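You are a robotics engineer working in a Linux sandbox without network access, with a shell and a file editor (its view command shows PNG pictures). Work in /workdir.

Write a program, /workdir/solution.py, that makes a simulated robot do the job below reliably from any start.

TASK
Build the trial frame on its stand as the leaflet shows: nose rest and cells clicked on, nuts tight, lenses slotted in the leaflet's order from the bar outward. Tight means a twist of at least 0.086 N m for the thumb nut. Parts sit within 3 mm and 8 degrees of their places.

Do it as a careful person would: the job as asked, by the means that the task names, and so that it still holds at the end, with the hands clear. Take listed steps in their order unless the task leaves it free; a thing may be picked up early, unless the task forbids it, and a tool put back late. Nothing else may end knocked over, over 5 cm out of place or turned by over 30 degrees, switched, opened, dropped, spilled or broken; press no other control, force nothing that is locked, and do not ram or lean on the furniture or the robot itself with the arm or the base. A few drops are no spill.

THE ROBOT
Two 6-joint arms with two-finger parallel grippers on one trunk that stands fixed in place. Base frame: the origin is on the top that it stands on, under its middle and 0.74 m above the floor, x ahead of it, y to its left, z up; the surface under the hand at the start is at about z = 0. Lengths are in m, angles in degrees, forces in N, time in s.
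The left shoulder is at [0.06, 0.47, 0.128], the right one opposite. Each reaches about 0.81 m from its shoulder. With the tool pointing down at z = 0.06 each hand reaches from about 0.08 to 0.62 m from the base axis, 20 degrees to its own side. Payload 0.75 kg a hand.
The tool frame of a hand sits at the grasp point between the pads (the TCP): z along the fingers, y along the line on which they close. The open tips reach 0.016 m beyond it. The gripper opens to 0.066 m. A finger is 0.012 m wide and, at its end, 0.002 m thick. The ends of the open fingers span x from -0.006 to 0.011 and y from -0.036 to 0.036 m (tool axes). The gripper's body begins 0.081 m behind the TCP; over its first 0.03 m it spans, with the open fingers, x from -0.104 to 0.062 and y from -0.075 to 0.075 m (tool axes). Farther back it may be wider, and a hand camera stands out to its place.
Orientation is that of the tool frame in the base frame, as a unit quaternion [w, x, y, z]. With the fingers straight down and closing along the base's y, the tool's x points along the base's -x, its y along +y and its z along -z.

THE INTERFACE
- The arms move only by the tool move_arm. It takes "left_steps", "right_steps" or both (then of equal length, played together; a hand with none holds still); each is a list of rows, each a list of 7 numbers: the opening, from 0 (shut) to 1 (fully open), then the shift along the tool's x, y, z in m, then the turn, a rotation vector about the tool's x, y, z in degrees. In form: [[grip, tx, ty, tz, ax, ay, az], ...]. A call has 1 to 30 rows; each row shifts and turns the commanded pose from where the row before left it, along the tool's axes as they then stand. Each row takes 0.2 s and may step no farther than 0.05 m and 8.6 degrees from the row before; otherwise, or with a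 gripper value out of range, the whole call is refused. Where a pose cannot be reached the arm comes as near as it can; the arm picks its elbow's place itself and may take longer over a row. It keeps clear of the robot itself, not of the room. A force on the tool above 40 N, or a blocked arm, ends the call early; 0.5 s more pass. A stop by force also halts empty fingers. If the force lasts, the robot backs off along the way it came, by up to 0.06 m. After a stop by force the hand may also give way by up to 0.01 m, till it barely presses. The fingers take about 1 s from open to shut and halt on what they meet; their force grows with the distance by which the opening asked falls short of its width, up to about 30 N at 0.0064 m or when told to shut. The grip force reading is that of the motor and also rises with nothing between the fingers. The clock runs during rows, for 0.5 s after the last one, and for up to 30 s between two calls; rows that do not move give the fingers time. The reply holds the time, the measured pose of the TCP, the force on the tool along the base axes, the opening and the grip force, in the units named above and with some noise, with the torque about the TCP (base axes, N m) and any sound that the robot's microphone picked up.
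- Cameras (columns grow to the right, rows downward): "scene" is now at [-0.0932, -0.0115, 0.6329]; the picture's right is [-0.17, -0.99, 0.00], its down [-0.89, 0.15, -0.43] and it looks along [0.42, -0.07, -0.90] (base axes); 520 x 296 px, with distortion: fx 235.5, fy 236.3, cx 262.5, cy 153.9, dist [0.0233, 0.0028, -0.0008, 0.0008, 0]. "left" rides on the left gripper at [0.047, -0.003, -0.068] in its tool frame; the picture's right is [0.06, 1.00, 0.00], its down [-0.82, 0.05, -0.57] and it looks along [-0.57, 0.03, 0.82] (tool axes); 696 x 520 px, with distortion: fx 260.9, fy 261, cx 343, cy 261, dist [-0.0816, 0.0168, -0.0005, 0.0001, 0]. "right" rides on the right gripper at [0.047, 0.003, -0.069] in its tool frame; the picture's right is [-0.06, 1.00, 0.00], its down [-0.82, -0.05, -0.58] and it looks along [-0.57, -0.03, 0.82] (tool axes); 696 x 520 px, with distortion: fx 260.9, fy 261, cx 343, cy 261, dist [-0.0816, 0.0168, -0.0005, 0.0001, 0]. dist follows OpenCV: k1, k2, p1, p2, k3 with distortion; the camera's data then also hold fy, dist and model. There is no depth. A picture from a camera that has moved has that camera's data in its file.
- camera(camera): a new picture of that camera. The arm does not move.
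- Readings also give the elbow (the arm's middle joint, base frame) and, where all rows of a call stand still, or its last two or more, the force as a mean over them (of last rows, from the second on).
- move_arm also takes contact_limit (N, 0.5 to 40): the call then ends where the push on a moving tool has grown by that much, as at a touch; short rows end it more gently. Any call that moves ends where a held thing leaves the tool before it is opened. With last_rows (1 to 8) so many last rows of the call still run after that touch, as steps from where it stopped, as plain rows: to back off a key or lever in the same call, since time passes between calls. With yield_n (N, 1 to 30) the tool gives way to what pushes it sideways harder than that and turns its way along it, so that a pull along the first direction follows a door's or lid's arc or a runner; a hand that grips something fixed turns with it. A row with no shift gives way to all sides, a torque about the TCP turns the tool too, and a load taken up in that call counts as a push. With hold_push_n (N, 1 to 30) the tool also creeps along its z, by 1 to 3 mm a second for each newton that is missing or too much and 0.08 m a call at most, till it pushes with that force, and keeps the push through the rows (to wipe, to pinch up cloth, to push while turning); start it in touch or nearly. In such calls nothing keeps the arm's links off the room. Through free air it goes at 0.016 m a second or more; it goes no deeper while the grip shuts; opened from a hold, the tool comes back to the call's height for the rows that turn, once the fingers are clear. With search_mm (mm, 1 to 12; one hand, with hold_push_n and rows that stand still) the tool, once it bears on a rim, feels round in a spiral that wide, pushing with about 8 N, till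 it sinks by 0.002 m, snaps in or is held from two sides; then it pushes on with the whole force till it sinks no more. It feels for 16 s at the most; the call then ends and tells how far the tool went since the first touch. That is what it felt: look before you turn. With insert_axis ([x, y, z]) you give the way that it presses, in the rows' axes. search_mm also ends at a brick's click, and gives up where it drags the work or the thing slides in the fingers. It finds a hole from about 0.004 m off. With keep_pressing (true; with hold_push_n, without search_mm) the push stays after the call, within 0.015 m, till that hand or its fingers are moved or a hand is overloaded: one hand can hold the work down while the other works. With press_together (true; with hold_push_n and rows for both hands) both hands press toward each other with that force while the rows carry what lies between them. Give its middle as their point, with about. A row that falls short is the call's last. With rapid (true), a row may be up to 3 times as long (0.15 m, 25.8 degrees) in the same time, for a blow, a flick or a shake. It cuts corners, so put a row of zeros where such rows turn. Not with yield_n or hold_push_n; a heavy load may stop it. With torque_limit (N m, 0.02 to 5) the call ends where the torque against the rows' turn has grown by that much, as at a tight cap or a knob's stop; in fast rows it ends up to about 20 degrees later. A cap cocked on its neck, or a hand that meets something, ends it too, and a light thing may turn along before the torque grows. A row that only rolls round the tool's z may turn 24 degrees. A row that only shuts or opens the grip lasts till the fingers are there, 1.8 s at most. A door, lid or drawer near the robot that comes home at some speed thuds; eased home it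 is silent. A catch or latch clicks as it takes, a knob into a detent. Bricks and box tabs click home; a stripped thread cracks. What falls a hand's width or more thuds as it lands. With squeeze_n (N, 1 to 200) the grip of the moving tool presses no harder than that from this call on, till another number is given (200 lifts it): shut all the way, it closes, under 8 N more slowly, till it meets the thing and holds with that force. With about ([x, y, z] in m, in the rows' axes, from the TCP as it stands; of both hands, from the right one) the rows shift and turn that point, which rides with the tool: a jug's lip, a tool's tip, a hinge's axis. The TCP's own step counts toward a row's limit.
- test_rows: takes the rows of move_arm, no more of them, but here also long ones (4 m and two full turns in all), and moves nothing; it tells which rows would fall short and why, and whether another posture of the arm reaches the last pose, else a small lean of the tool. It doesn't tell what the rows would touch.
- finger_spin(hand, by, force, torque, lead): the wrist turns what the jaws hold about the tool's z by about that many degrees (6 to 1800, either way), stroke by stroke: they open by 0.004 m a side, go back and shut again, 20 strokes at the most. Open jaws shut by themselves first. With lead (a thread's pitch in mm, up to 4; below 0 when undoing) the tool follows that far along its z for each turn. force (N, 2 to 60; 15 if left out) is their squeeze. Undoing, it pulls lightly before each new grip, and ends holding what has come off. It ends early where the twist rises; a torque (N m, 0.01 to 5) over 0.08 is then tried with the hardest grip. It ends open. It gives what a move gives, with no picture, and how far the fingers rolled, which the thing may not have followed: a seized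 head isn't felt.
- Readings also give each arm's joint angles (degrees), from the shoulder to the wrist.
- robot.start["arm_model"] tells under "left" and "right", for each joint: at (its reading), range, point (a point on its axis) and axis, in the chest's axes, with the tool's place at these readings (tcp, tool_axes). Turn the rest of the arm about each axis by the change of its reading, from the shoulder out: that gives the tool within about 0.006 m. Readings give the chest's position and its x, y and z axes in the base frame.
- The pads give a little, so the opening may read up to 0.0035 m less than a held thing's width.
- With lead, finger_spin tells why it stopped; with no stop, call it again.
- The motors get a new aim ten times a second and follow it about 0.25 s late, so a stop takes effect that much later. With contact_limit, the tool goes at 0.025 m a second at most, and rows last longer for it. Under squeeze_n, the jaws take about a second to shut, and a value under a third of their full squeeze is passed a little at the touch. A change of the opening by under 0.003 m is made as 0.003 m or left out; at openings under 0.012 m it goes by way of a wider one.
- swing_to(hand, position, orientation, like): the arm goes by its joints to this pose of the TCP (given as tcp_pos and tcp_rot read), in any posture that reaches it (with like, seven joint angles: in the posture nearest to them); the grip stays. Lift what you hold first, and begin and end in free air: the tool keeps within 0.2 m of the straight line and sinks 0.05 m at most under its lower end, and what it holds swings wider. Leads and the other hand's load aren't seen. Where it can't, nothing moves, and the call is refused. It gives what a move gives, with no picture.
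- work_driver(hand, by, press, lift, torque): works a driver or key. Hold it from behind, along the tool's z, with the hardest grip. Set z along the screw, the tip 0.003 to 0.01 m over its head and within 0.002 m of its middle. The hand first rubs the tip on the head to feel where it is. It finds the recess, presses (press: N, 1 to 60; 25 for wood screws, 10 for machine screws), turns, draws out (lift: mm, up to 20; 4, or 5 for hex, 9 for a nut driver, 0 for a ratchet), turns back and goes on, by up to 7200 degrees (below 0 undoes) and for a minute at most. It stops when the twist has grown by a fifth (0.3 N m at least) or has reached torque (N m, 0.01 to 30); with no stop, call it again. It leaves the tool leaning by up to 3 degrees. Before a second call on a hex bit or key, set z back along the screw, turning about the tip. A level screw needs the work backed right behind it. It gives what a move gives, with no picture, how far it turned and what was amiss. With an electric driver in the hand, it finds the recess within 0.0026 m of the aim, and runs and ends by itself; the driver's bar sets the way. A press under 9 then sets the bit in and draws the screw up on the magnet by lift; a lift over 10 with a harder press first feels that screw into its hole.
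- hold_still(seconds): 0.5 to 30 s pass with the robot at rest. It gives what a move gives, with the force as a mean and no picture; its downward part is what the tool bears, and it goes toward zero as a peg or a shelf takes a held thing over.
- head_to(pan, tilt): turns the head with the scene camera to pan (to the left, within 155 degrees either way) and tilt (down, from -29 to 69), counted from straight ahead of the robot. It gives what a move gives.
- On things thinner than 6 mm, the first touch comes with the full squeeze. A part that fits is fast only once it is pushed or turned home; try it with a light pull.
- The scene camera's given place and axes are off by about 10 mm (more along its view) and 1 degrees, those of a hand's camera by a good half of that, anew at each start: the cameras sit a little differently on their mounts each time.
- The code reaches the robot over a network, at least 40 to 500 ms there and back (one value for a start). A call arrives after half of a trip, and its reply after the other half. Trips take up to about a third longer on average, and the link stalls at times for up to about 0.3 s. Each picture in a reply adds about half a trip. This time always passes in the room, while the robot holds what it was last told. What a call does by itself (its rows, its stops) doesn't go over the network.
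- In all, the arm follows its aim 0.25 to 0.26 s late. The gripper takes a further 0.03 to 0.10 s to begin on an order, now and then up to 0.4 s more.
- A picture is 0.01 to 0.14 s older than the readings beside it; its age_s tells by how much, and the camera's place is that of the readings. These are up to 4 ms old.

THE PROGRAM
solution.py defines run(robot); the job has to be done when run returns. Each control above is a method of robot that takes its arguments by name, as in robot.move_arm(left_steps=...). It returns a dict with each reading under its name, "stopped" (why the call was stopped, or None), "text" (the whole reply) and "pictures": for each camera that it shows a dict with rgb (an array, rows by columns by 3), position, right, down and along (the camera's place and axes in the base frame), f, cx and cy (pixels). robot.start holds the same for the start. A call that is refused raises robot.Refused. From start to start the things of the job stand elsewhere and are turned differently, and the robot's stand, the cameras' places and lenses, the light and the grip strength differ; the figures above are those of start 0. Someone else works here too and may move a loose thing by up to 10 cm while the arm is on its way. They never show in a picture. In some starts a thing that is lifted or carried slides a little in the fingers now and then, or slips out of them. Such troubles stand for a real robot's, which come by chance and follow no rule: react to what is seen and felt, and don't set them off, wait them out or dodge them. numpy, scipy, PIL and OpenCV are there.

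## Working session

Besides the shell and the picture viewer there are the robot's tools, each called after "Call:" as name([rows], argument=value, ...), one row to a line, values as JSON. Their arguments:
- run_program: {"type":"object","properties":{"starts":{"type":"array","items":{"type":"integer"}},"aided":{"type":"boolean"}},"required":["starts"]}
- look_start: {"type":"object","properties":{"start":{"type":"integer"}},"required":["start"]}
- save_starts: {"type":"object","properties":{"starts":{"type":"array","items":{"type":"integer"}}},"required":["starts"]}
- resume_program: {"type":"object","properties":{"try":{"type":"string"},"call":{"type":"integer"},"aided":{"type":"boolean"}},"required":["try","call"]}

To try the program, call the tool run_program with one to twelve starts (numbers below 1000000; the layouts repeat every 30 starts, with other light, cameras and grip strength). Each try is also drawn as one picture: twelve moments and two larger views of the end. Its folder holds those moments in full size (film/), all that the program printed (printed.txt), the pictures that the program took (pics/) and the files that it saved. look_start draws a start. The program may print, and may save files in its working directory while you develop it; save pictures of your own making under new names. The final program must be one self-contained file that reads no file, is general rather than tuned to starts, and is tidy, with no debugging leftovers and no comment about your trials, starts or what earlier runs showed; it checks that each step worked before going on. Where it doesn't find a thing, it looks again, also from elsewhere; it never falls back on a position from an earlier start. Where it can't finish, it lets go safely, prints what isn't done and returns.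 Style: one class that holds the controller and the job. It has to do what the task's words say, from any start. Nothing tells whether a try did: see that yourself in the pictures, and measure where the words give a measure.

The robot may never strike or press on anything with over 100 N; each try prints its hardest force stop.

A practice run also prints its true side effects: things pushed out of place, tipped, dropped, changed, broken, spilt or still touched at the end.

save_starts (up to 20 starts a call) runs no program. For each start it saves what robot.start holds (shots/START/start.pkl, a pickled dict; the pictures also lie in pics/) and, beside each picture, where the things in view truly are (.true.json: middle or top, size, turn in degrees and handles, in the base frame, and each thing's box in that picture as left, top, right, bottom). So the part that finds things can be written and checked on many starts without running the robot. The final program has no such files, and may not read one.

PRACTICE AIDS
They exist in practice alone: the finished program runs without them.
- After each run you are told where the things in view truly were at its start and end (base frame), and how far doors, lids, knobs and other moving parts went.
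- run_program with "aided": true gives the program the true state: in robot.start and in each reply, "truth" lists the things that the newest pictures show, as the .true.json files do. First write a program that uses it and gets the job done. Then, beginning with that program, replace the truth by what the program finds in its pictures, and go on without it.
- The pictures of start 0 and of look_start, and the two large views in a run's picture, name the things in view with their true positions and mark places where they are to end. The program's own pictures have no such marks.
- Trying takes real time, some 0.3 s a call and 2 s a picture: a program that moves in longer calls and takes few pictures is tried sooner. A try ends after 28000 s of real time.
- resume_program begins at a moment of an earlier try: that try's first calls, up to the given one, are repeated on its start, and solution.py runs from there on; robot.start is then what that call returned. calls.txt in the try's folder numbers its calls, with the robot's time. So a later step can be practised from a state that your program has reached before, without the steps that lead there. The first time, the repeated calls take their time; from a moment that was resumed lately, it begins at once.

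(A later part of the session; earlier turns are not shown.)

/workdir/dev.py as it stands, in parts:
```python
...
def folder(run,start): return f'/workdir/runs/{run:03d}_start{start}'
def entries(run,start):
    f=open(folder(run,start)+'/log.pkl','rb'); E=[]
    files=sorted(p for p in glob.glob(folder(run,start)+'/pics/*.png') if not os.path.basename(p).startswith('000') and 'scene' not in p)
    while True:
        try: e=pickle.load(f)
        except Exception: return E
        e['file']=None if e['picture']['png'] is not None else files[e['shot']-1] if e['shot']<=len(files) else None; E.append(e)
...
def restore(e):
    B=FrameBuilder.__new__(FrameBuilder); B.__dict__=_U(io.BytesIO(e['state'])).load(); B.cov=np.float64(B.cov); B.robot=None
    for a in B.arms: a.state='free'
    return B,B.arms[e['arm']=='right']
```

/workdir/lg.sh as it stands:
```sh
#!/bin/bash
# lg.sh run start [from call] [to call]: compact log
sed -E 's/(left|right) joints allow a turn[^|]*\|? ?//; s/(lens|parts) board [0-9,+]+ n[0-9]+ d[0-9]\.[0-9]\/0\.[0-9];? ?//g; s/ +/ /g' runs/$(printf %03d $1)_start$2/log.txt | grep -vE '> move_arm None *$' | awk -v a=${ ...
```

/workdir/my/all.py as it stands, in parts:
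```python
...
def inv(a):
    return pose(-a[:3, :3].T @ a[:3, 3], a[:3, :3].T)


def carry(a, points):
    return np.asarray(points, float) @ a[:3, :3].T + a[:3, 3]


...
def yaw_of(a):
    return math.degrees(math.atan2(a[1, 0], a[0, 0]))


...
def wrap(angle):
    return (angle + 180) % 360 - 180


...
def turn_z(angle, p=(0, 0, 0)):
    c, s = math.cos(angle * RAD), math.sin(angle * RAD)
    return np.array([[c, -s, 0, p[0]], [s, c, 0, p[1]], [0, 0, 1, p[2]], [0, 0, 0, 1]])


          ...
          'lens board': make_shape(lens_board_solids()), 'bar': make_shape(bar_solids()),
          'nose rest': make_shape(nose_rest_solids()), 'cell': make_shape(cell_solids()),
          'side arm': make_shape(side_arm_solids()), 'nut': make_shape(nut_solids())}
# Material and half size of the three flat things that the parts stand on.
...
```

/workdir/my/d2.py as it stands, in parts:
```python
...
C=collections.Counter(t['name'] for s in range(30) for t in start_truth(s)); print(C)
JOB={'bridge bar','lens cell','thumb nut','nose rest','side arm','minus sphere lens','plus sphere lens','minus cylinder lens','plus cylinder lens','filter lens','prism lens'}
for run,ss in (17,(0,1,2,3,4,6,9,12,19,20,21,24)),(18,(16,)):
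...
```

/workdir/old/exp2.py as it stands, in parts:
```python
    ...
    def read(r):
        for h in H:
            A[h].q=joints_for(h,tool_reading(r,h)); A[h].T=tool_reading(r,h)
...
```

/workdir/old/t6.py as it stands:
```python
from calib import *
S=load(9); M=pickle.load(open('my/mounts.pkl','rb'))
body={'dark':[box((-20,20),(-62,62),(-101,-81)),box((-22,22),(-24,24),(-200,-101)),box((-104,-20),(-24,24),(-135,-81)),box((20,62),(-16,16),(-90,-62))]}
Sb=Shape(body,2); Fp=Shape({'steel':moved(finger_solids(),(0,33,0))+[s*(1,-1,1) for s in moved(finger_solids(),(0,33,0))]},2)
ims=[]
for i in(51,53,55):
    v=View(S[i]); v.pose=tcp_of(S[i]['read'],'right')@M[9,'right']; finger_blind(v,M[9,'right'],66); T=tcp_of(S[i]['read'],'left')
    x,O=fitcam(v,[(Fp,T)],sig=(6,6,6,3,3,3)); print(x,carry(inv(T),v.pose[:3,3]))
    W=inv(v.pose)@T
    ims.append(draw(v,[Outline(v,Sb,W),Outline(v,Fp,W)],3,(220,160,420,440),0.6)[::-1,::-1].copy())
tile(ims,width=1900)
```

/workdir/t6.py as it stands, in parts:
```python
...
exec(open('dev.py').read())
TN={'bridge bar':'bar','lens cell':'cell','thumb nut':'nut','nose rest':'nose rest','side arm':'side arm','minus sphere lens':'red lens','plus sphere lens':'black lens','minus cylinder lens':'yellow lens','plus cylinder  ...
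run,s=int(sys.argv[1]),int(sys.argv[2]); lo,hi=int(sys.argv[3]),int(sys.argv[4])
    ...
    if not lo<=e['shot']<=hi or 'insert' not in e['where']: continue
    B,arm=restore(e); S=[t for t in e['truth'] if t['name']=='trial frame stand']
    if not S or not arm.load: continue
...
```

```bash
cd /workdir && grep -hE " row " runs/019_start76/log.txt | tail -16 | cut -c12-100; grep -hE " row " runs/019_start13/log.txt | tail -13 | cut -c12-100; W=200 ./lg.sh 19 46 45 100
```

```text
  row 0.42 -20 q6 -57.10 tq [-0.06, -0.09, 0.02] op 27.90
  row 0.42 -20 q6 -37.18 tq [0.06, 0.05, -0.05] op 27.90
  row 0.42 -20 q6 -17.08 tq [0.06, 0.06, -0.04] op 27.90
  row 0.42 2 q6 -19.04 tq [-0.01, -0.06, -0.01] op 27.90
  row 0.42 2 q6 -20.88 tq [0.08, 0.08, 0.04] op 27.90
  row 0.42 2 q6 -22.89 tq [-0.05, -0.08, 0.0] op 27.90
  row 0 0 q6 -22.84 tq [-0.03, 0.05, -0.04] op 14.30
  row 0 1 q6 -23.71 tq [-0.06, -0.09, 0.08] op 14.30
  row 0 1 q6 -24.67 tq [0.03, 0.03, 0.03] op 14.30
  row 0 1 q6 -26.05 tq [-0.04, -0.13, 0.03] op 13.90
  row 0 1 q6 -26.77 tq [0.02, 0.02, 0.02] op 13.90
  row 0 1 q6 -27.79 tq [0.04, 0.11, 0.02] op 13.90
  row 0 1 q6 -28.77 tq [-0.07, -0.11, -0.02] op 13.90
  row 0 1 q6 -29.78 tq [-0.01, -0.09, 0.0] op 13.90
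  row 0 1 q6 -30.76 tq [-0.04, -0.12, 0.04] op 13.90
  row 0.42 0 q6 -31.25 tq [-0.09, -0.1, 0.0] op 27.90
  row 0.42 2 q6 94.14 tq [0.05, 0.0, 0.01] op 28.20
  row 0.42 2 q6 92.02 tq [0.08, 0.03, 0.01] op 28.20
  row 0.42 2 q6 90.06 tq [0.06, -0.01, 0.0] op 28.20
  row 0 0 q6 89.97 tq [0.04, 0.0, -0.04] op 14.20
  row 0 1 q6 88.84 tq [-0.13, -0.09, -0.08] op 13.90
  row 0 1 q6 87.74 tq [0.03, -0.07, -0.04] op 14.00
  row 0 1 q6 86.96 tq [0.06, -0.03, 0.0] op 13.90
  row 0 1 q6 86.22 tq [-0.04, -0.08, 0.06] op 13.90
  row 0 1 q6 85.50 tq [-0.05, -0.08, 0.07] op 13.90
  row 0 1 q6 84.40 tq [0.02, 0.02, 0.09] op 13.80
  row 0 1 q6 83.50 tq [-0.1, 0.03, 0.1] op 13.80
  row 0 1 q6 82.53 tq [0.09, 0.02, 0.1] op 13.80
  row 0.42 0 q6 82.09 tq [0.07, -0.01, -0.03] op 27.80
c45 opening 9.00
c47 #18 R stand 48 n176 d1.7/0.2; bar 70 n379 d1.1/0.8
c47 PLAN bar 0.0s
c47 INSERT right bar [ 0. -30. 76. 0. 0. 0.] 23.80
c49 #19 R stand 77 n320 d1.3/0.1; bar 69,66 n378 d1.9/1.2
c51 #20 R stand 70 n393 d1.3/0.2; bar 66,70 n381 d0.1/0.1
c56 aside [1.5 1.2]
c62 aside [0.3 0.5]
c63 lower 6.50 7.32 [ 2.1 3.9 -1.8]
c64 lower 3.50 5.52 [ 6.9 12.6 3.5]
c65 lower 0.50 5.22 [5.4 8.3 4.3]
c66 lower -2.50 4.84 [4.3 8.3 7.8]
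c67 lower -5.50 4.87 [-0.1 -0.4 7. ]
c68 lower -8.50 4.80 [ 2.3 4.1 12.9]
c69 #21 R stand 73 n409 d0.5/0.2; bar 67,65 n374 d0.6/1.6
c69 SETBACK the bar does not go in
c69 RECOVER
c71 PLAN bar 0.0s
c71 INSERT right bar [ 0. -30. 76. 0. 0. 0.] 23.80
c73 #22 R !stand 77,11+1 n286; lens board 44 n93 d8.9/1.5; bar 70,63 n372 d0.1/0.2
c73 SETBACK the stand does not show
c73 RECOVER
c74 SURVEY
c74 PARK right
c77 #23 L stand 73 n520 d0.9/0.1; 
c77 PLAN bar 0.0s
c77 INSERT right bar [ 0. -30. 76. 0. 0. 0.] 23.80
c77 PARK left
c80 #24 R stand 75 n304 d5.1/0.4; bar 70 n372 d0.1/0.3
c82 #25 R stand 71 n369 d1.2/0.3; bar 70,63 n372 d0.0/0.2
c87 aside [0.6 0.3]
c88 lower 6.49 9.65 [ 2.5 4.3 -0.9]
c89 lower 3.49 8.97 [ 5.2 10.9 1.9]
c90 lower 0.49 4.73 [6.2 9.7 4.9]
c91 lower -2.51 4.20 [2. 5.5 0.9]
c92 lower -5.51 4.20 [3.1 7.2 8. ]
c93 #26 R stand 72 n398 d0.8/0.1; bar 65,65 n371 d0.1/2.2
c93 SETBACK the bar does not go in
c93 RECOVER
c94 PLAN bar 0.3s
c94 LAY_DOWN right bar [ 130. -120. 11.8 0. 0. 30. ]
c99 #27 R !lens board 75 n142; bar 78 n370 d0.6/0.4
"solution.py", line 2237, in run
'experiment' in globals(): experiment(B)

"solution.py", line 2278, in experiment


"solution.py", line 2133, in work
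Setback(f'the {thing.name} could not be fitted')
bar could not be fitted
```

```bash
cd /workdir && python t6.py 19 46 19 26; BOX=100,20,600,330 Z=1.5 P=1 python v.py 19 46 20 21 26 22r
```

```text
19 bar [-0.33 -0.19  4.06] -> [-0.35 -0.11  2.19] in tool [ 3.71 -0.16 10.62]
20 bar [-0.8   0.29  2.21] -> [-0.82  0.33  2.09] in tool [ 3.71 -0.19 10.74]
21 bar [0.07 0.15 2.72] -> [-0.01  0.1   2.09] in tool [ 3.62 -0.16 11.37]
22 bar [-0.52  0.01  5.41] -> [-0.53  0.04  5.28] in tool [ 3.62 -0.2  11.49]
24 bar [-0.89 -0.19  1.84] -> [-0.97 -0.16  1.84] in tool [ 3.56 -0.23 11.5 ]
25 bar [0.18 0.22 1.55] -> [0.18 0.24 1.58] in tool [ 3.56 -0.25 11.47]
26 bar [0.2  0.02 0.88] -> [ 0.12 -0.03  0.95] in tool [ 3.48 -0.2  11.39]
20 bar [ 2  0 19] y1 t1
21 bar [0 0 2] y1 t2
26 bar [0 0 3] y1 t2
22r bar [-3  6 36] y0 t3
```

View /workdir/my/a.png

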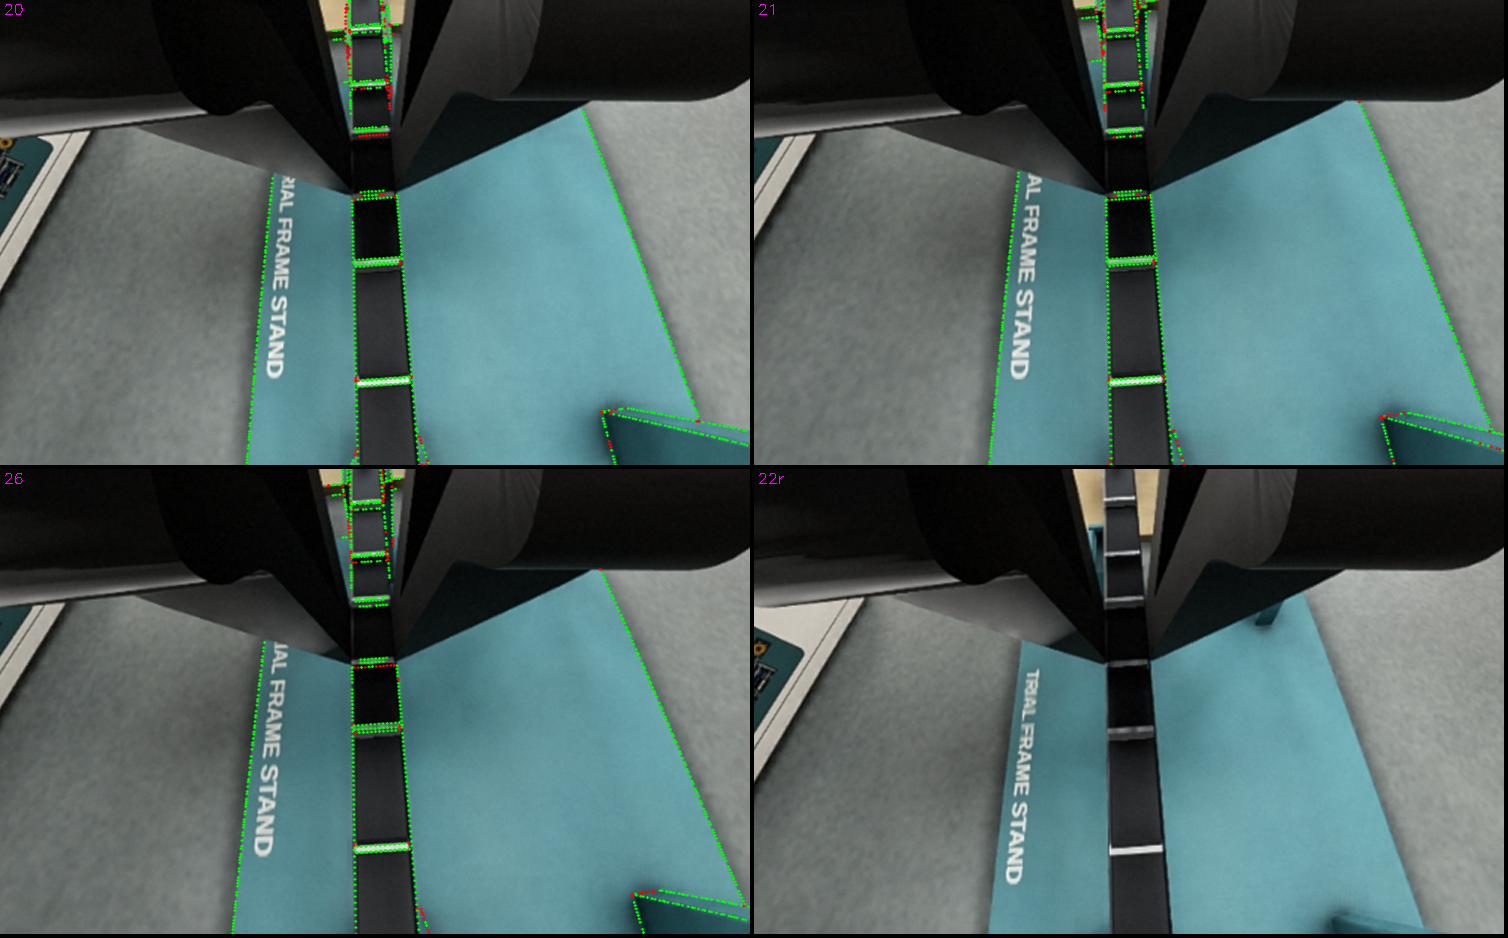

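```bash
cd /workdir && cat > ins.py <<'E'
# ins.py run kind starts... : each insertion of a kind in one line, with the truth at the next picture
exec(open('dev.py').read()); import re
TN={'bridge bar':'bar','lens cell':'cell','thumb nut':'nut','nose rest':'nose rest','side arm':'side arm','minus sphere lens':'red lens','plus sphere lens':'black lens','minus cylinder lens':'yellow lens','plus cylinder lens':'blue lens','filter lens':'green lens','prism lens':'white lens'}
run,kind=int(sys.argv[1]),sys.argv[2]
def truth(e,name):
    B,_=restore(e); th=[t for t in B.parts if t.name==name][0]; T=e['truth'] or []; S=[t for t in T if t['name']=='trial frame stand']
    if not S: return '?'
    S=turn_z(S[0]['yaw'],np.array(S[0]['centre'])*(1000,1000,0)); G=np.eye(4); n=th
    while n.base is not None: G=n.goal@G; n=n.base
    c=[(carry(inv(S@G),np.array(t['centre'])*1000)-th.shape.middle,t) for t in T if TN.get(t['name'])==th.model]
    if not c: return '?'
    d,t=min(c,key=lambda x:np.linalg.norm(x[0])); return f"T{d.round().astype(int)}y{wrap(t['yaw']-yaw_of(S)):.0f}t{t['tilt']}"
for s in sys.argv[3:]:
    E={e['shot']:e for e in entries(run,int(s))}; L=open(folder(run,int(s))+'/log.txt').read().split('\n'); on=None
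    for l in L:
        m=re.match(r'\s*\d+ c(\d+) (\S+) ?(.*)',l)
        if m and m[2].isupper() and m[2]!='PARK':
            if on: print(re.sub(' +',' ',o)+(' !'+m[3][:40] if m[2]=='SETBACK' else '')); on=None
            mm=re.match(r'(left|right) ([a-z ]+) \[',m[3]) if m[2]=='INSERT' else re.match(r'()([a-z ]+)',m[3]) if m[2]=='PUSH_HOME' else None
            if mm and mm[2].endswith(kind): on=mm[2]; o=f'{s} c{m[1]} {mm[1][:1] or "push"} {on[:3]}:'; low=False
        elif on:
            w=l.split(None,2)[2] if len(l.split())>2 else ''
            if w.startswith('aside'): o+=' a'+str(max(map(float,re.findall(r'[\d.]+',w))))
            if w.startswith('lower'): v=re.findall(r'-?[\d.]+',w); o+=f' {float(v[1]):.1f}/{float(v[4]):.0f}'; low=True
            if 'snap' in w: o+=' SNAP'
            if w.startswith('#') and low: k=int(w.split()[0][1:]); o+=f' #{k}'+truth(E[k],on)
            if w.startswith('sits'): o+=' '+w[5:]
E
python ins.py 19 bar 46 76 106 136 166 5 7 8 10 11 13 14 | cut -c1-200
```

```text
46 c47 r bar: a1.5 a0.5 7.3/-2 5.5/4 5.2/4 4.8/8 4.9/7 4.8/13 #21T[0 0 2]y1t2 !the bar does not go in
46 c71 r bar: !the stand does not show
46 c77 r bar: a0.6 9.7/-1 9.0/2 4.7/5 4.2/1 4.2/8 #26T[0 0 3]y1t2 !the bar does not go in
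46 c122 r bar: a0.5 8.0/3 6.7/3 6.7/2 3.9/6 3.9/8 #34T[0 0 2]y1t2 !the bar does not go in
46 c139 r bar: a10.0 a6.4 a5.7 !the right hand does not come into line
46 c194 r bar: a0.5 7.8/1 5.9/2 1.8/2 1.7/3 1.2/6 #44T[0 1 0]y1t0 True [0.4 0.2 0.3] 0.03 [0.3 0.3]
76 c47 r bar: a2.5 a0.4 7.9/4 7.7/4 6.6/6 4.8/6 4.8/6 4.9/10 #21T[3 1 3]y1t3 !the bar does not go in
76 c71 r bar: !the stand does not show
76 c105 r bar: a0.7 8.0/2 7.6/4 7.5/2 6.0/5 4.8/9 4.8/13 #31T[2 1 3]y1t3 !the bar does not go in
76 c124 r bar: a0.2 8.2/4 6.7/5 4.2/6 4.2/8 #34T[1 1 3]y1t2 !the bar does not go in
76 c166 r bar: a0.6 9.0/-0 9.1/1 8.7/5 #42T[3 2 7]y0t0 !the bar does not go in
76 c181 r bar: a0.2 8.6/3 7.9/3 6.5/2 2.4/0 2.8/2 1.8/8 #45T[1 1 0]y0t0 True [0.3 0.2 0.4] 0.41 [0. 0.8]
106 c47 r bar: a1.8 a0.5 7.2/1 7.4/0 4.8/2 2.4/5 1.5/5 1.7/8 1.6/11 #21T[0 0 0]y0t0 True [ 0.1 -0.3 0.5] 1.13 [ 1.5 -0.6]
136 c35 r bar: a1.0 a1.3 a0.5 8.3/0 6.9/3 6.6/4 3.9/4 4.0/7 4.0/6 3.9/12 #15T[3 0 3]y0t3 !the bar does not go in
136 c65 r bar: !the stand does not show
136 c75 r bar: a33.5 a32.4 a34.4 !the right hand does not come into line
136 c126 r bar: a1.2 a0.8 5.7/-2 2.7/3 2.0/-1 1.9/9 #27T[0 0 0]y0t0 True [ 0.2 -0. 0.3] 0.50 [-0.2 0.7]
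166 c41 r bar: a0.4 11.5/2 #15T[0 2 9]y0t0 !the bar does not go in
166 c53 r bar: a0.4 7.2/0 7.0/1 3.2/1 1.8/2 1.8/10 #18T[0 1 0]y0t0 True [-0.2 0.4 0.3] 0.46 [ 0.7 -0.1]
5 c59 r bar: a2.6 a0.7 3.8/-4 2.0/4 1.7/4 1.6/6 1.6/16 #24T[ 1 -1 0]y0t0 True [ 0.3 -0.3 0.5] 0.09 [0.5 0.5]
7 c53 r bar: a0.4 6.8/2 4.4/3 1.8/5 1.5/15 #24T[-1 0 0]y0t0 True [-0.2 -0. 0.2] 0.15 [0.3 0.1]
8 c60 r bar: a1.0 a1.0 7.5/4 #27T[-1 -1 6]y1t1 !the bar does not go in
8 c80 r bar: a0.9 a2.3 a1.2 8.0/1 6.6/7 0.4/11 0.4/6 #30T[-1 -1 0]y0t0 True [ 0.2 -0.3 -0.1] 0.39 [-0.2 0. ]
10 c58 r bar: a1.4 a1.0 7.9/3 3.8/2 2.3/13 2.1/15 #24T[0 0 0]y0t0 True [-0.1 -0.1 0.3] 0.55 [-0.1 0.8]
11 c60 r bar: a0.7 7.2/4 3.2/2 1.6/5 1.5/14 #27T[0 0 0]y0t0 True [0.2 0.2 0.3] 0.23 [0.1 0.6]
11 c210 push bar: a0.1 0.8/4 0.8/14 #44T[-3 1 3]y0t3 True [-1. 1.1 0.2] 0.87 [ 0.7 -0.3]
11 c325 push bar: a1.5 a0.5 0.9/7 0.9/14 #65T[-3 1 3]y0t3 True [-0.4 -0.5 0.1] 0.94 [ 1. -0.8]
11 c446 push bar: a0.4 1.9/8 1.9/14 #86T[-3 1 3]y0t3 True [-0.4 0. -0. ] 0.22 [-0.2 0.2]
11 c568 push bar: a0.2 0.7/10 0.7/11 #107T[-2 1 3]y0t3 True [-0.3 -0.5 0.2] 1.36 [ 1.5 -1.1]
13 c60 r bar: !the stand does not show
13 c70 r bar: !the stand does not show
13 c77 r bar: !the stand does not show
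13 c86 r bar: !the stand does not show
13 c95 r bar: !the stand does not show
13 c102 r bar: !the stand does not show
13 c111 r bar: !the stand does not show
13 c120 r bar: !the stand does not show
13 c127 r bar: a0.7 5.4/1 4.5/2 4.5/2 4.6/1 4.5/0 1.1/2 -2.2/6 -2.1/6 -2.1/6 -2.2/11 #43T[1 0 0]y0t0 True [ 0.3 -0.1 -0.4] 0.53 [-0.4 -0.4]
14 c65 r bar: a0.9 a0.9 9.3/5 4.3/1 2.1/10 2.0/13 #30T[1 1 0]y0t0 True [0.4 0.3 0.1] 0.67 [ 0.8 -0.5]
```

```bash
cd /workdir && wc -l src/*.py && ls
```

```text
   232 src/a_geom.py
   104 src/b_models.py
   328 src/c_vision.py
   175 src/d_arms.py
   136 src/e_things.py
   247 src/f_control.py
   154 src/g_look.py
   104 src/h_travel.py
   179 src/i_find.py
   168 src/j_plan.py
   245 src/k_hands.py
    70 src/l_job.py
  2142 total
build.sh
dev.py
ins.py
lg.sh
lib.py
my
nl.sh
old
pics
runs
shots
solution.py
src
start0
t1.py
t2.py
t3.py
t4.py
t5.py
t6.py
t7.py
v.py
x_exp.py
x_log.py
x_survey.py
x_trim.py
```

```bash
cd /workdir && cat src/a_geom.py src/b_models.py
```

```text
import functools
import heapq
import itertools
import math
from types import SimpleNamespace

import cv2
import numpy as np
from scipy.spatial import ConvexHull
from scipy.spatial.transform import Rotation


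class Node(SimpleNamespace):
    """A record that equals only itself: an arm, a camera, a thing or a grasp."""
    __eq__, __ne__, __hash__ = object.__eq__, object.__ne__, object.__hash__


# ---------------------------------------------------------------------------
# Rigid motions. Lengths are in millimetres and angles in degrees throughout.
# ---------------------------------------------------------------------------

EX, EY, EZ = np.eye(3)
RAD = math.pi / 180


def unit(v):
    v = np.asarray(v, float)
    return v / np.maximum(np.linalg.norm(v, axis=-1, keepdims=True), 1e-12)


def rot(v):
    """Rotation matrix of a rotation vector."""
    return cv2.Rodrigues(np.asarray(v, float) * RAD)[0]


def rotvec(matrix):
    return Rotation.from_matrix(matrix[:3, :3]).as_rotvec(degrees=True)


def pose(p=(0, 0, 0), turn=(0, 0, 0)):
    """4 x 4 pose from a position and a rotation vector or matrix."""
    out = np.eye(4)
    out[:3, :3] = rot(turn) if np.ndim(turn) == 1 else turn
    out[:3, 3] = p
    return out


def inv(a):
    return pose(-a[:3, :3].T @ a[:3, 3], a[:3, :3].T)


def carry(a, points):
    return np.asarray(points, float) @ a[:3, :3].T + a[:3, 3]


def twist(a):
    """Shift and rotation vector of a pose, as six numbers."""
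    return np.r_[a[:3, 3], rotvec(a)]


def nudge(a, step):
    """A pose shifted and turned about its own origin, along the outer axes."""
    return pose(a[:3, 3] + step[:3], rot(step[3:]) @ a[:3, :3])


def stepped(a, step):
    """A pose shifted and turned along its own axes."""
    return a @ pose(step[:3], step[3:])


def gap(a, b):
    """The step that nudges pose b onto pose a."""
    return np.r_[a[:3, 3] - b[:3, 3], rotvec(a[:3, :3] @ b[:3, :3].T)]


def adjoint(a):
    """Carries a small motion (shift, turn) from the frame a into the frame that a is given in."""
    out = np.zeros((6, 6))
    out[:3, :3] = out[3:, 3:] = a[:3, :3]
    x, y, z = a[:3, 3] * RAD
    out[:3, 3:] = np.array([[0, -z, y], [z, 0, -x], [-y, x, 0]]) @ a[:3, :3]
    return out


def scatter(frame, spread):
    """Covariance of small motions that have these spreads along and about the axes of a frame."""
    moves = adjoint(frame) * spread
    return moves @ moves.T


def lifted(a, dz):
    return pose((0, 0, dz)) @ a


def yaw_of(a):
    return math.degrees(math.atan2(a[1, 0], a[0, 0]))


def angle_between(a, b):
    return math.degrees(math.acos(np.clip(unit(a) @ unit(b), -1, 1)))


def wrap(angle):
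    return (angle + 180) % 360 - 180


# ---------------------------------------------------------------------------
# Shapes: unions of convex solids, with sample points along their edges.
# ---------------------------------------------------------------------------

def box(x, y, z):
    return np.array(list(itertools.product(x, y, z)), float)


def prism(outline, span, axis=2):
    """Convex outline drawn out along an axis; the outline keeps the other axes' order."""
    return np.vstack([np.insert(np.asarray(outline, float), axis, s, axis=1) for s in span])


def circle(radius, centre=(0, 0), count=24):
    a = np.arange(count) * 2 * math.pi / count
    return np.c_[np.cos(a), np.sin(a)] * radius + centre


def ring(inner, outer, span, axis=2, centre=(0, 0), count=24):
    a, b = circle(inner, centre, count), circle(outer, centre, count)
    return [prism([a[i - 1], a[i], b[i], b[i - 1]], span, axis) for i in range(count)]


def plate(half_x, half_y, radius, height):
    corners = box((radius - half_x, half_x - radius), (radius - half_y, half_y - radius), (0,))
    return prism(np.vstack([circle(radius, c[:2], 16) for c in corners]), (0, height))


def mirrored(solids, axis=0):
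    flip = np.ones(3)
    flip[axis] = -1
    return list(solids) + [s * flip for s in solids]


def make_shape(parts):
    """A rigid thing made of convex solids, given as {material: [corner points, ...]}."""
    solids = [s for group in parts.values() for s in group]
    hulls = [ConvexHull(s) for s in solids]
    faces = [np.unique(h.equations.round(6) + 0.0, axis=0) for h in hulls]
    planes = np.zeros((len(faces), max(map(len, faces)), 4))
    planes[:, :, 3] = -1e6
    for k, f in enumerate(faces):
        planes[k, :len(f)] = f
    corners = np.vstack(solids)
    middle = (corners.min(0) + corners.max(0)) / 2
    shape = SimpleNamespace(
        solids=solids, planes=planes, middle=middle, radius=np.linalg.norm(corners - middle, axis=1).max(),
        low=np.array([s.min(0) for s in solids]), high=np.array([s.max(0) for s in solids]),
        hull=corners[ConvexHull(corners).vertices])
    sample_edges(shape, hulls, [m for m, group in parts.items() for _ in group])
    shape.cloud = shape.point[np.unique((shape.point / 1.5).round(), axis=0, return_index=True)[1]]
    return shape


def sample_edges(shape, hulls, materials, spacing=0.8):
    """Give a shape points along its open edges, each with its tangent and its two faces' normals."""
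    rows = []
    for hull, material in zip(hulls, materials):
        for f, (corners, others) in enumerate(zip(hull.simplices, hull.neighbors)):
            for k, g in enumerate(others):
                n1, n2 = hull.equations[f, :3], hull.equations[g, :3]
                if g < f or n1 @ n2 > 0.9999:
                    continue
                a, b = hull.points[np.delete(corners, k)]
                length = np.linalg.norm(b - a)
                count = max(1, round(length / spacing))
                same = np.r_[(b - a) / length, n1, n2, length / count, MATERIALS.index(material)]
                rows.append(np.c_[a + np.outer(np.arange(count) + 0.5, b - a) / count, np.tile(same, (count, 1))])
    point, tangent, n1, n2, rest = np.hsplit(np.vstack(rows), (3, 6, 9, 12))
    cosine = np.sum(n1 * n2, 1, keepdims=True)
    # Directions that lead away from the edge along each of its two faces.
    t1, t2 = unit(n1 * cosine - n2), unit(n2 * cosine - n1)
    open1 = depth_in(shape, point + 0.03 * n1 + 0.15 * t1) <= 0
    open2 = depth_in(shape, point + 0.03 * n2 + 0.15 * t2) <= 0
    crease = (depth_in(shape, point + 0.1 * (n1 + n2)) > 0) & (open1 ^ open2)
    keep = (open1 & open2) | crease
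    n1 = np.where((crease & open2)[:, None], n2, n1)
    n2 = np.where(crease[:, None], n1, n2)
    shape.point, shape.tangent, shape.n1, shape.n2 = point[keep], tangent[keep], n1[keep], n2[keep]
    shape.inward, shape.smooth = unit(t1 + t2)[keep], (~crease & (cosine[:, 0] > 0.9))[keep]
    shape.length, shape.material = rest[keep, 0], rest[keep, 1].astype(int)
    shape.rank = np.arange(keep.sum()) * 0.6180339887 % 1


def depth_in(shape, points, reach=0.0):
    """How far each point is inside a shape (negative outside, down to -reach)."""
    out = np.full(len(points), -reach - 1e-6)
    near = np.flatnonzero(np.all((points > shape.low.min(0) - reach) & (points < shape.high.max(0) + reach), 1))
    p = points[near, None]
    i, k = np.nonzero(np.all((p > shape.low - reach) & (p < shape.high + reach), 2))
    planes = shape.planes[k]
    inside = -(np.einsum('nfk,nk->nf', planes[:, :, :3], points[near[i]]) + planes[:, :, 3]).max(1)
    np.maximum.at(out, near[i], inside)
    return out


def hidden_by(shape, eye, points):
    """Which of the points a shape hides from the eye."""
    hidden = np.zeros(len(points), bool)
    far = np.linalg.norm(points - eye, axis=1)
    ray = (points - eye) / far[:, None]
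    centre = (shape.low + shape.high) / 2 - eye
    radius = np.linalg.norm(shape.high - shape.low, axis=1) / 2
    along = ray @ centre.T
    i, k = np.nonzero((np.sum(centre ** 2, 1) - along ** 2 < radius ** 2) & (along - radius < far[:, None]))
    slope = np.einsum('nfk,nk->nf', shape.planes[k, :, :3], ray[i])
    slope[np.abs(slope) < 1e-9] = 1e-9
    cross = -(shape.planes @ np.r_[eye, 1] + 0.05)[k] / slope
    enter = np.where(slope < 0, cross, 0).max(1)
    leave = np.where(slope > 0, cross, np.inf).min(1)
    hidden[i[(enter < leave) & (enter < far[i] - 0.3)]] = True
    return hidden


def resting_pose(shape, up):
    """The pose of a shape that lies on the level z = 0 with one of its directions up, over the origin."""
    axis = np.cross(up, EZ)
    turn = rot((unit(axis) if axis.any() else EX) * angle_between(up, EZ))
    lowest = ((shape.hull - shape.middle) @ turn.T)[:, 2].min()
    return pose((0, 0, -lowest), turn) @ pose(-shape.middle)


MATERIALS = ['steel', 'teal', 'wood', 'dark', 'orange', 'brass', 'pale',
             'red', 'blue', 'yellow', 'green', 'white', 'black']


# ---------------------------------------------------------------------------
# The things of the job. In each, x runs along the bar, z is up and the front
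# is toward -y, as they stand in the finished frame.
# ---------------------------------------------------------------------------

PLATE_TOP = 8


def moved(solids, by):
    return [s + np.array(by, float) for s in solids]


def wall(span, foot, top, heights, axis=0):
    """A wall drawn out along an axis that narrows from its foot to its top."""
    low, knee, high = heights
    return prism([(foot[0], low), (foot[1], low), (foot[1], knee), (top[1], high),
                  (top[0], high), (foot[0], knee)], span, axis)


def stand_solids():
    side = wall((60.3, 78.3), (5.5, 8.4), (6.6, 8.4), (64, 70, 72))
    front = [box((60.3, 81.6), (-8.4, 8.4), (8, 64)), *mirrored([side], 1),
             wall((-8.4, 8.4), (78.7, 81.6), (79.7, 81.6), (64, 70, 72), 1)]
    rear = [box((-7.8, 7.8), (-4.9, 4.9), (8, 76.3)),
            *mirrored([wall((-4.9, 4.9), (5.2, 7.8), (6.1, 7.8), (76.3, 80.5, 82.3), 1)])]
    return {'teal': [plate(91.7, 79.7, 9.8, 8)]
            + mirrored(moved(front, (0, -30, 0)) + moved(rear, (70, 50, 0)))}


def parts_board_solids():
    posts = [box((48.2, 61.8), (y - 4.7, y + 4.7), (8, 70)) for y in (12, 78)]
    posts.append(box((60.2, 71.8), (-76.7, -67.3), (8, 54.3)))
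    posts += [prism(circle(1.7, (2, y), 8), (8, 12)) for y in (-75, -35)]
    rest = [box((-7.9, 7.9), (75.1, 84.9), (8, 42)), *mirrored([box((5.6, 7.9), (75.1, 84.9), (42, 48))]),
            prism(circle(5.9), (8, 43)), prism(circle(1.7, count=8), (43, 46.5))]
    return {'wood': [plate(99.8, 99.8, 7.7, 8)],
            'steel': posts + moved(rest, (-42, -65, 0)) + moved(rest, (-80, -65, 0))}


def lens_board_solids():
    holder = mirrored([box((-21.5, 21.5), (2.7, 4.9), (8, 24.2))], 1)
    holder += mirrored([box((20.3, 21.5), (-2.7, 2.7), (8, 24.2))])
    rest = [box((-4.8, 4.8), (-8.4, 8.4), (8, 20)), *mirrored([box((-4.8, 4.8), (6, 8.4), (20, 24))], 1)]
    holders = [s for x in (-62, 0, 62) for y in (-8, -68) for s in moved(holder, (x, y, 0))]
    return {'wood': [plate(99.8, 99.8, 7.7, 8)], 'steel': holders + mirrored(moved(rest, (55, 62, 0)))}


def bar_solids():
    stud = np.vstack([prism(circle(1.9, (70, 0), 16), (0, 8.8)), prism(circle(0.6, (70, 0), 16), (11,))])
    ribs = [box((x - 0.4, x + 0.4), (-4.8, 4.8), (0, 2.2)) for x in (7.9, 21.8, 42)]
    return {'dark': [box((-77.8, 77.8), (-4.9, 4.9), (-11.8, 0))], 'steel': mirrored([stud] + ribs)}


def clip_solids(half):
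    return [box((-half, half), (-8.35, 8.35), (0, 4)), *mirrored([box((-half, half), (5.5, 8.35), (-11, 0))], 1)]


def cell_solids():
    jaw = [box((19.9, 22.9), (-31.3, -9), (-45, -33.1))]
    floor = [box((-8.2, 8.2), (-31.3, -9), (-58, -55.2))]
    for y in (-8.9, -15.9, -22.9, -29.9):
        jaw.append(wall((15.5, 19.9), (y - 1.4, y + 1.4), (y - 0.2, y + 0.2), (-45, -33.5, -31.2)))
        floor.append(wall((-6.6, 6.6), (y - 1.4, y + 1.4), (y - 0.2, y + 0.2), (-55.2, -53, -50.5)))
    hoop = ring(17, 23.3, (-9, -5.7), 1, (0, -35.7)) + [box((-7.8, 7.8), (-9, -5.7), (-14.5, -9))]
    return {'steel': clip_solids(7.8) + hoop + mirrored(jaw) + floor}


def nose_rest_solids():
    pad = carry(pose((5.85, 0, -33.3), (0, -30, 0)), box((-1.3, 1.3), (6.3, 19.6), (-7.6, 7.6)))
    return {'orange': clip_solids(5.9) + [prism(circle(5.15), (4, 11.8))],
            'steel': [box((-2.9, 2.9), (6, 9.3), (-27, -8.6))], 'pale': mirrored([pad])}


def side_arm_solids():
    hook = carry(pose((0, 115.3, -9), (-46.5, 0, 0)), box((-2.85, 2.85), (-23, 23), (-3.8, 3.8)))
    return {'steel': ring(2.8, 6.5, (0, 3), count=16) + [box((-2.4, 2.4), (5, 23.5), (0, 3))],
            'dark': [box((-4.4, 4.4), (22.6, 99), (0.2, 9.6)), hook]}


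def nut_solids():
    return {'brass': ring(2.35, 7.8, (3, 12)) + ring(2.35, 5.5, (0, 3))}


def lens_solids(colour):
    return {colour: ring(13.6, 18.85, (-1.35, 1.35), 1, count=32) + [box((-6.7, 6.7), (-1.35, 1.35), (17, 40.6))]}


def finger_solids():
    """The finger on the +y side of a shut hand, in the tool's frame."""
    def piece(*outline):
        return np.array([(x, y, z) for x, z in outline for y in (
            0.111 * (16 - z) - 0.33, np.interp(z, (-42, -35.5, 16), (25.5, 21.7, 1.7)))])

    bulge = [(19.43 + 7.75 * math.cos(a * RAD), -49.63 + 7.75 * math.sin(a * RAD))
             for a in (45, 25, 5, -15, -35, -55, -72)]
    front, back = [(8.23, 16), (11.93, -1), (19.42, -35.5)], [(-1.47, 16), (-7.97, -1), (-21.1, -35.5)]
    hole = [(2.07, -1), (8.58, -35.5), (9.89, -42.4), (18.86, -51.9), (20.2, -52.6), (17.63, -54.7),
            (-18.45, -54.7), (-11.1, -35.5)]
    neck, heel, toe = (18.9, -38), (-19.5, -58.1), (18.85, -58.1)
    return [piece(*front[:2], *back[:2]), piece(*front[1:], *hole[:2]), piece(front[2], neck, *hole[1:3]),
            piece(neck, *bulge[:4], *hole[2:4]), piece(*bulge[3:], toe, *hole[3:5]), piece(toe, *hole[4:6]),
            piece(toe, heel, *hole[5:7]), piece(*back[1:], hole[0], hole[7]),
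            piece(back[2], (-26.1, -48.6), (-26.9, -52), (-26.7, -54.6), heel, *hole[6:]),
            box((-19.5, 18.85), (7.9, 25.5), (-70.15, -58.1))]
```

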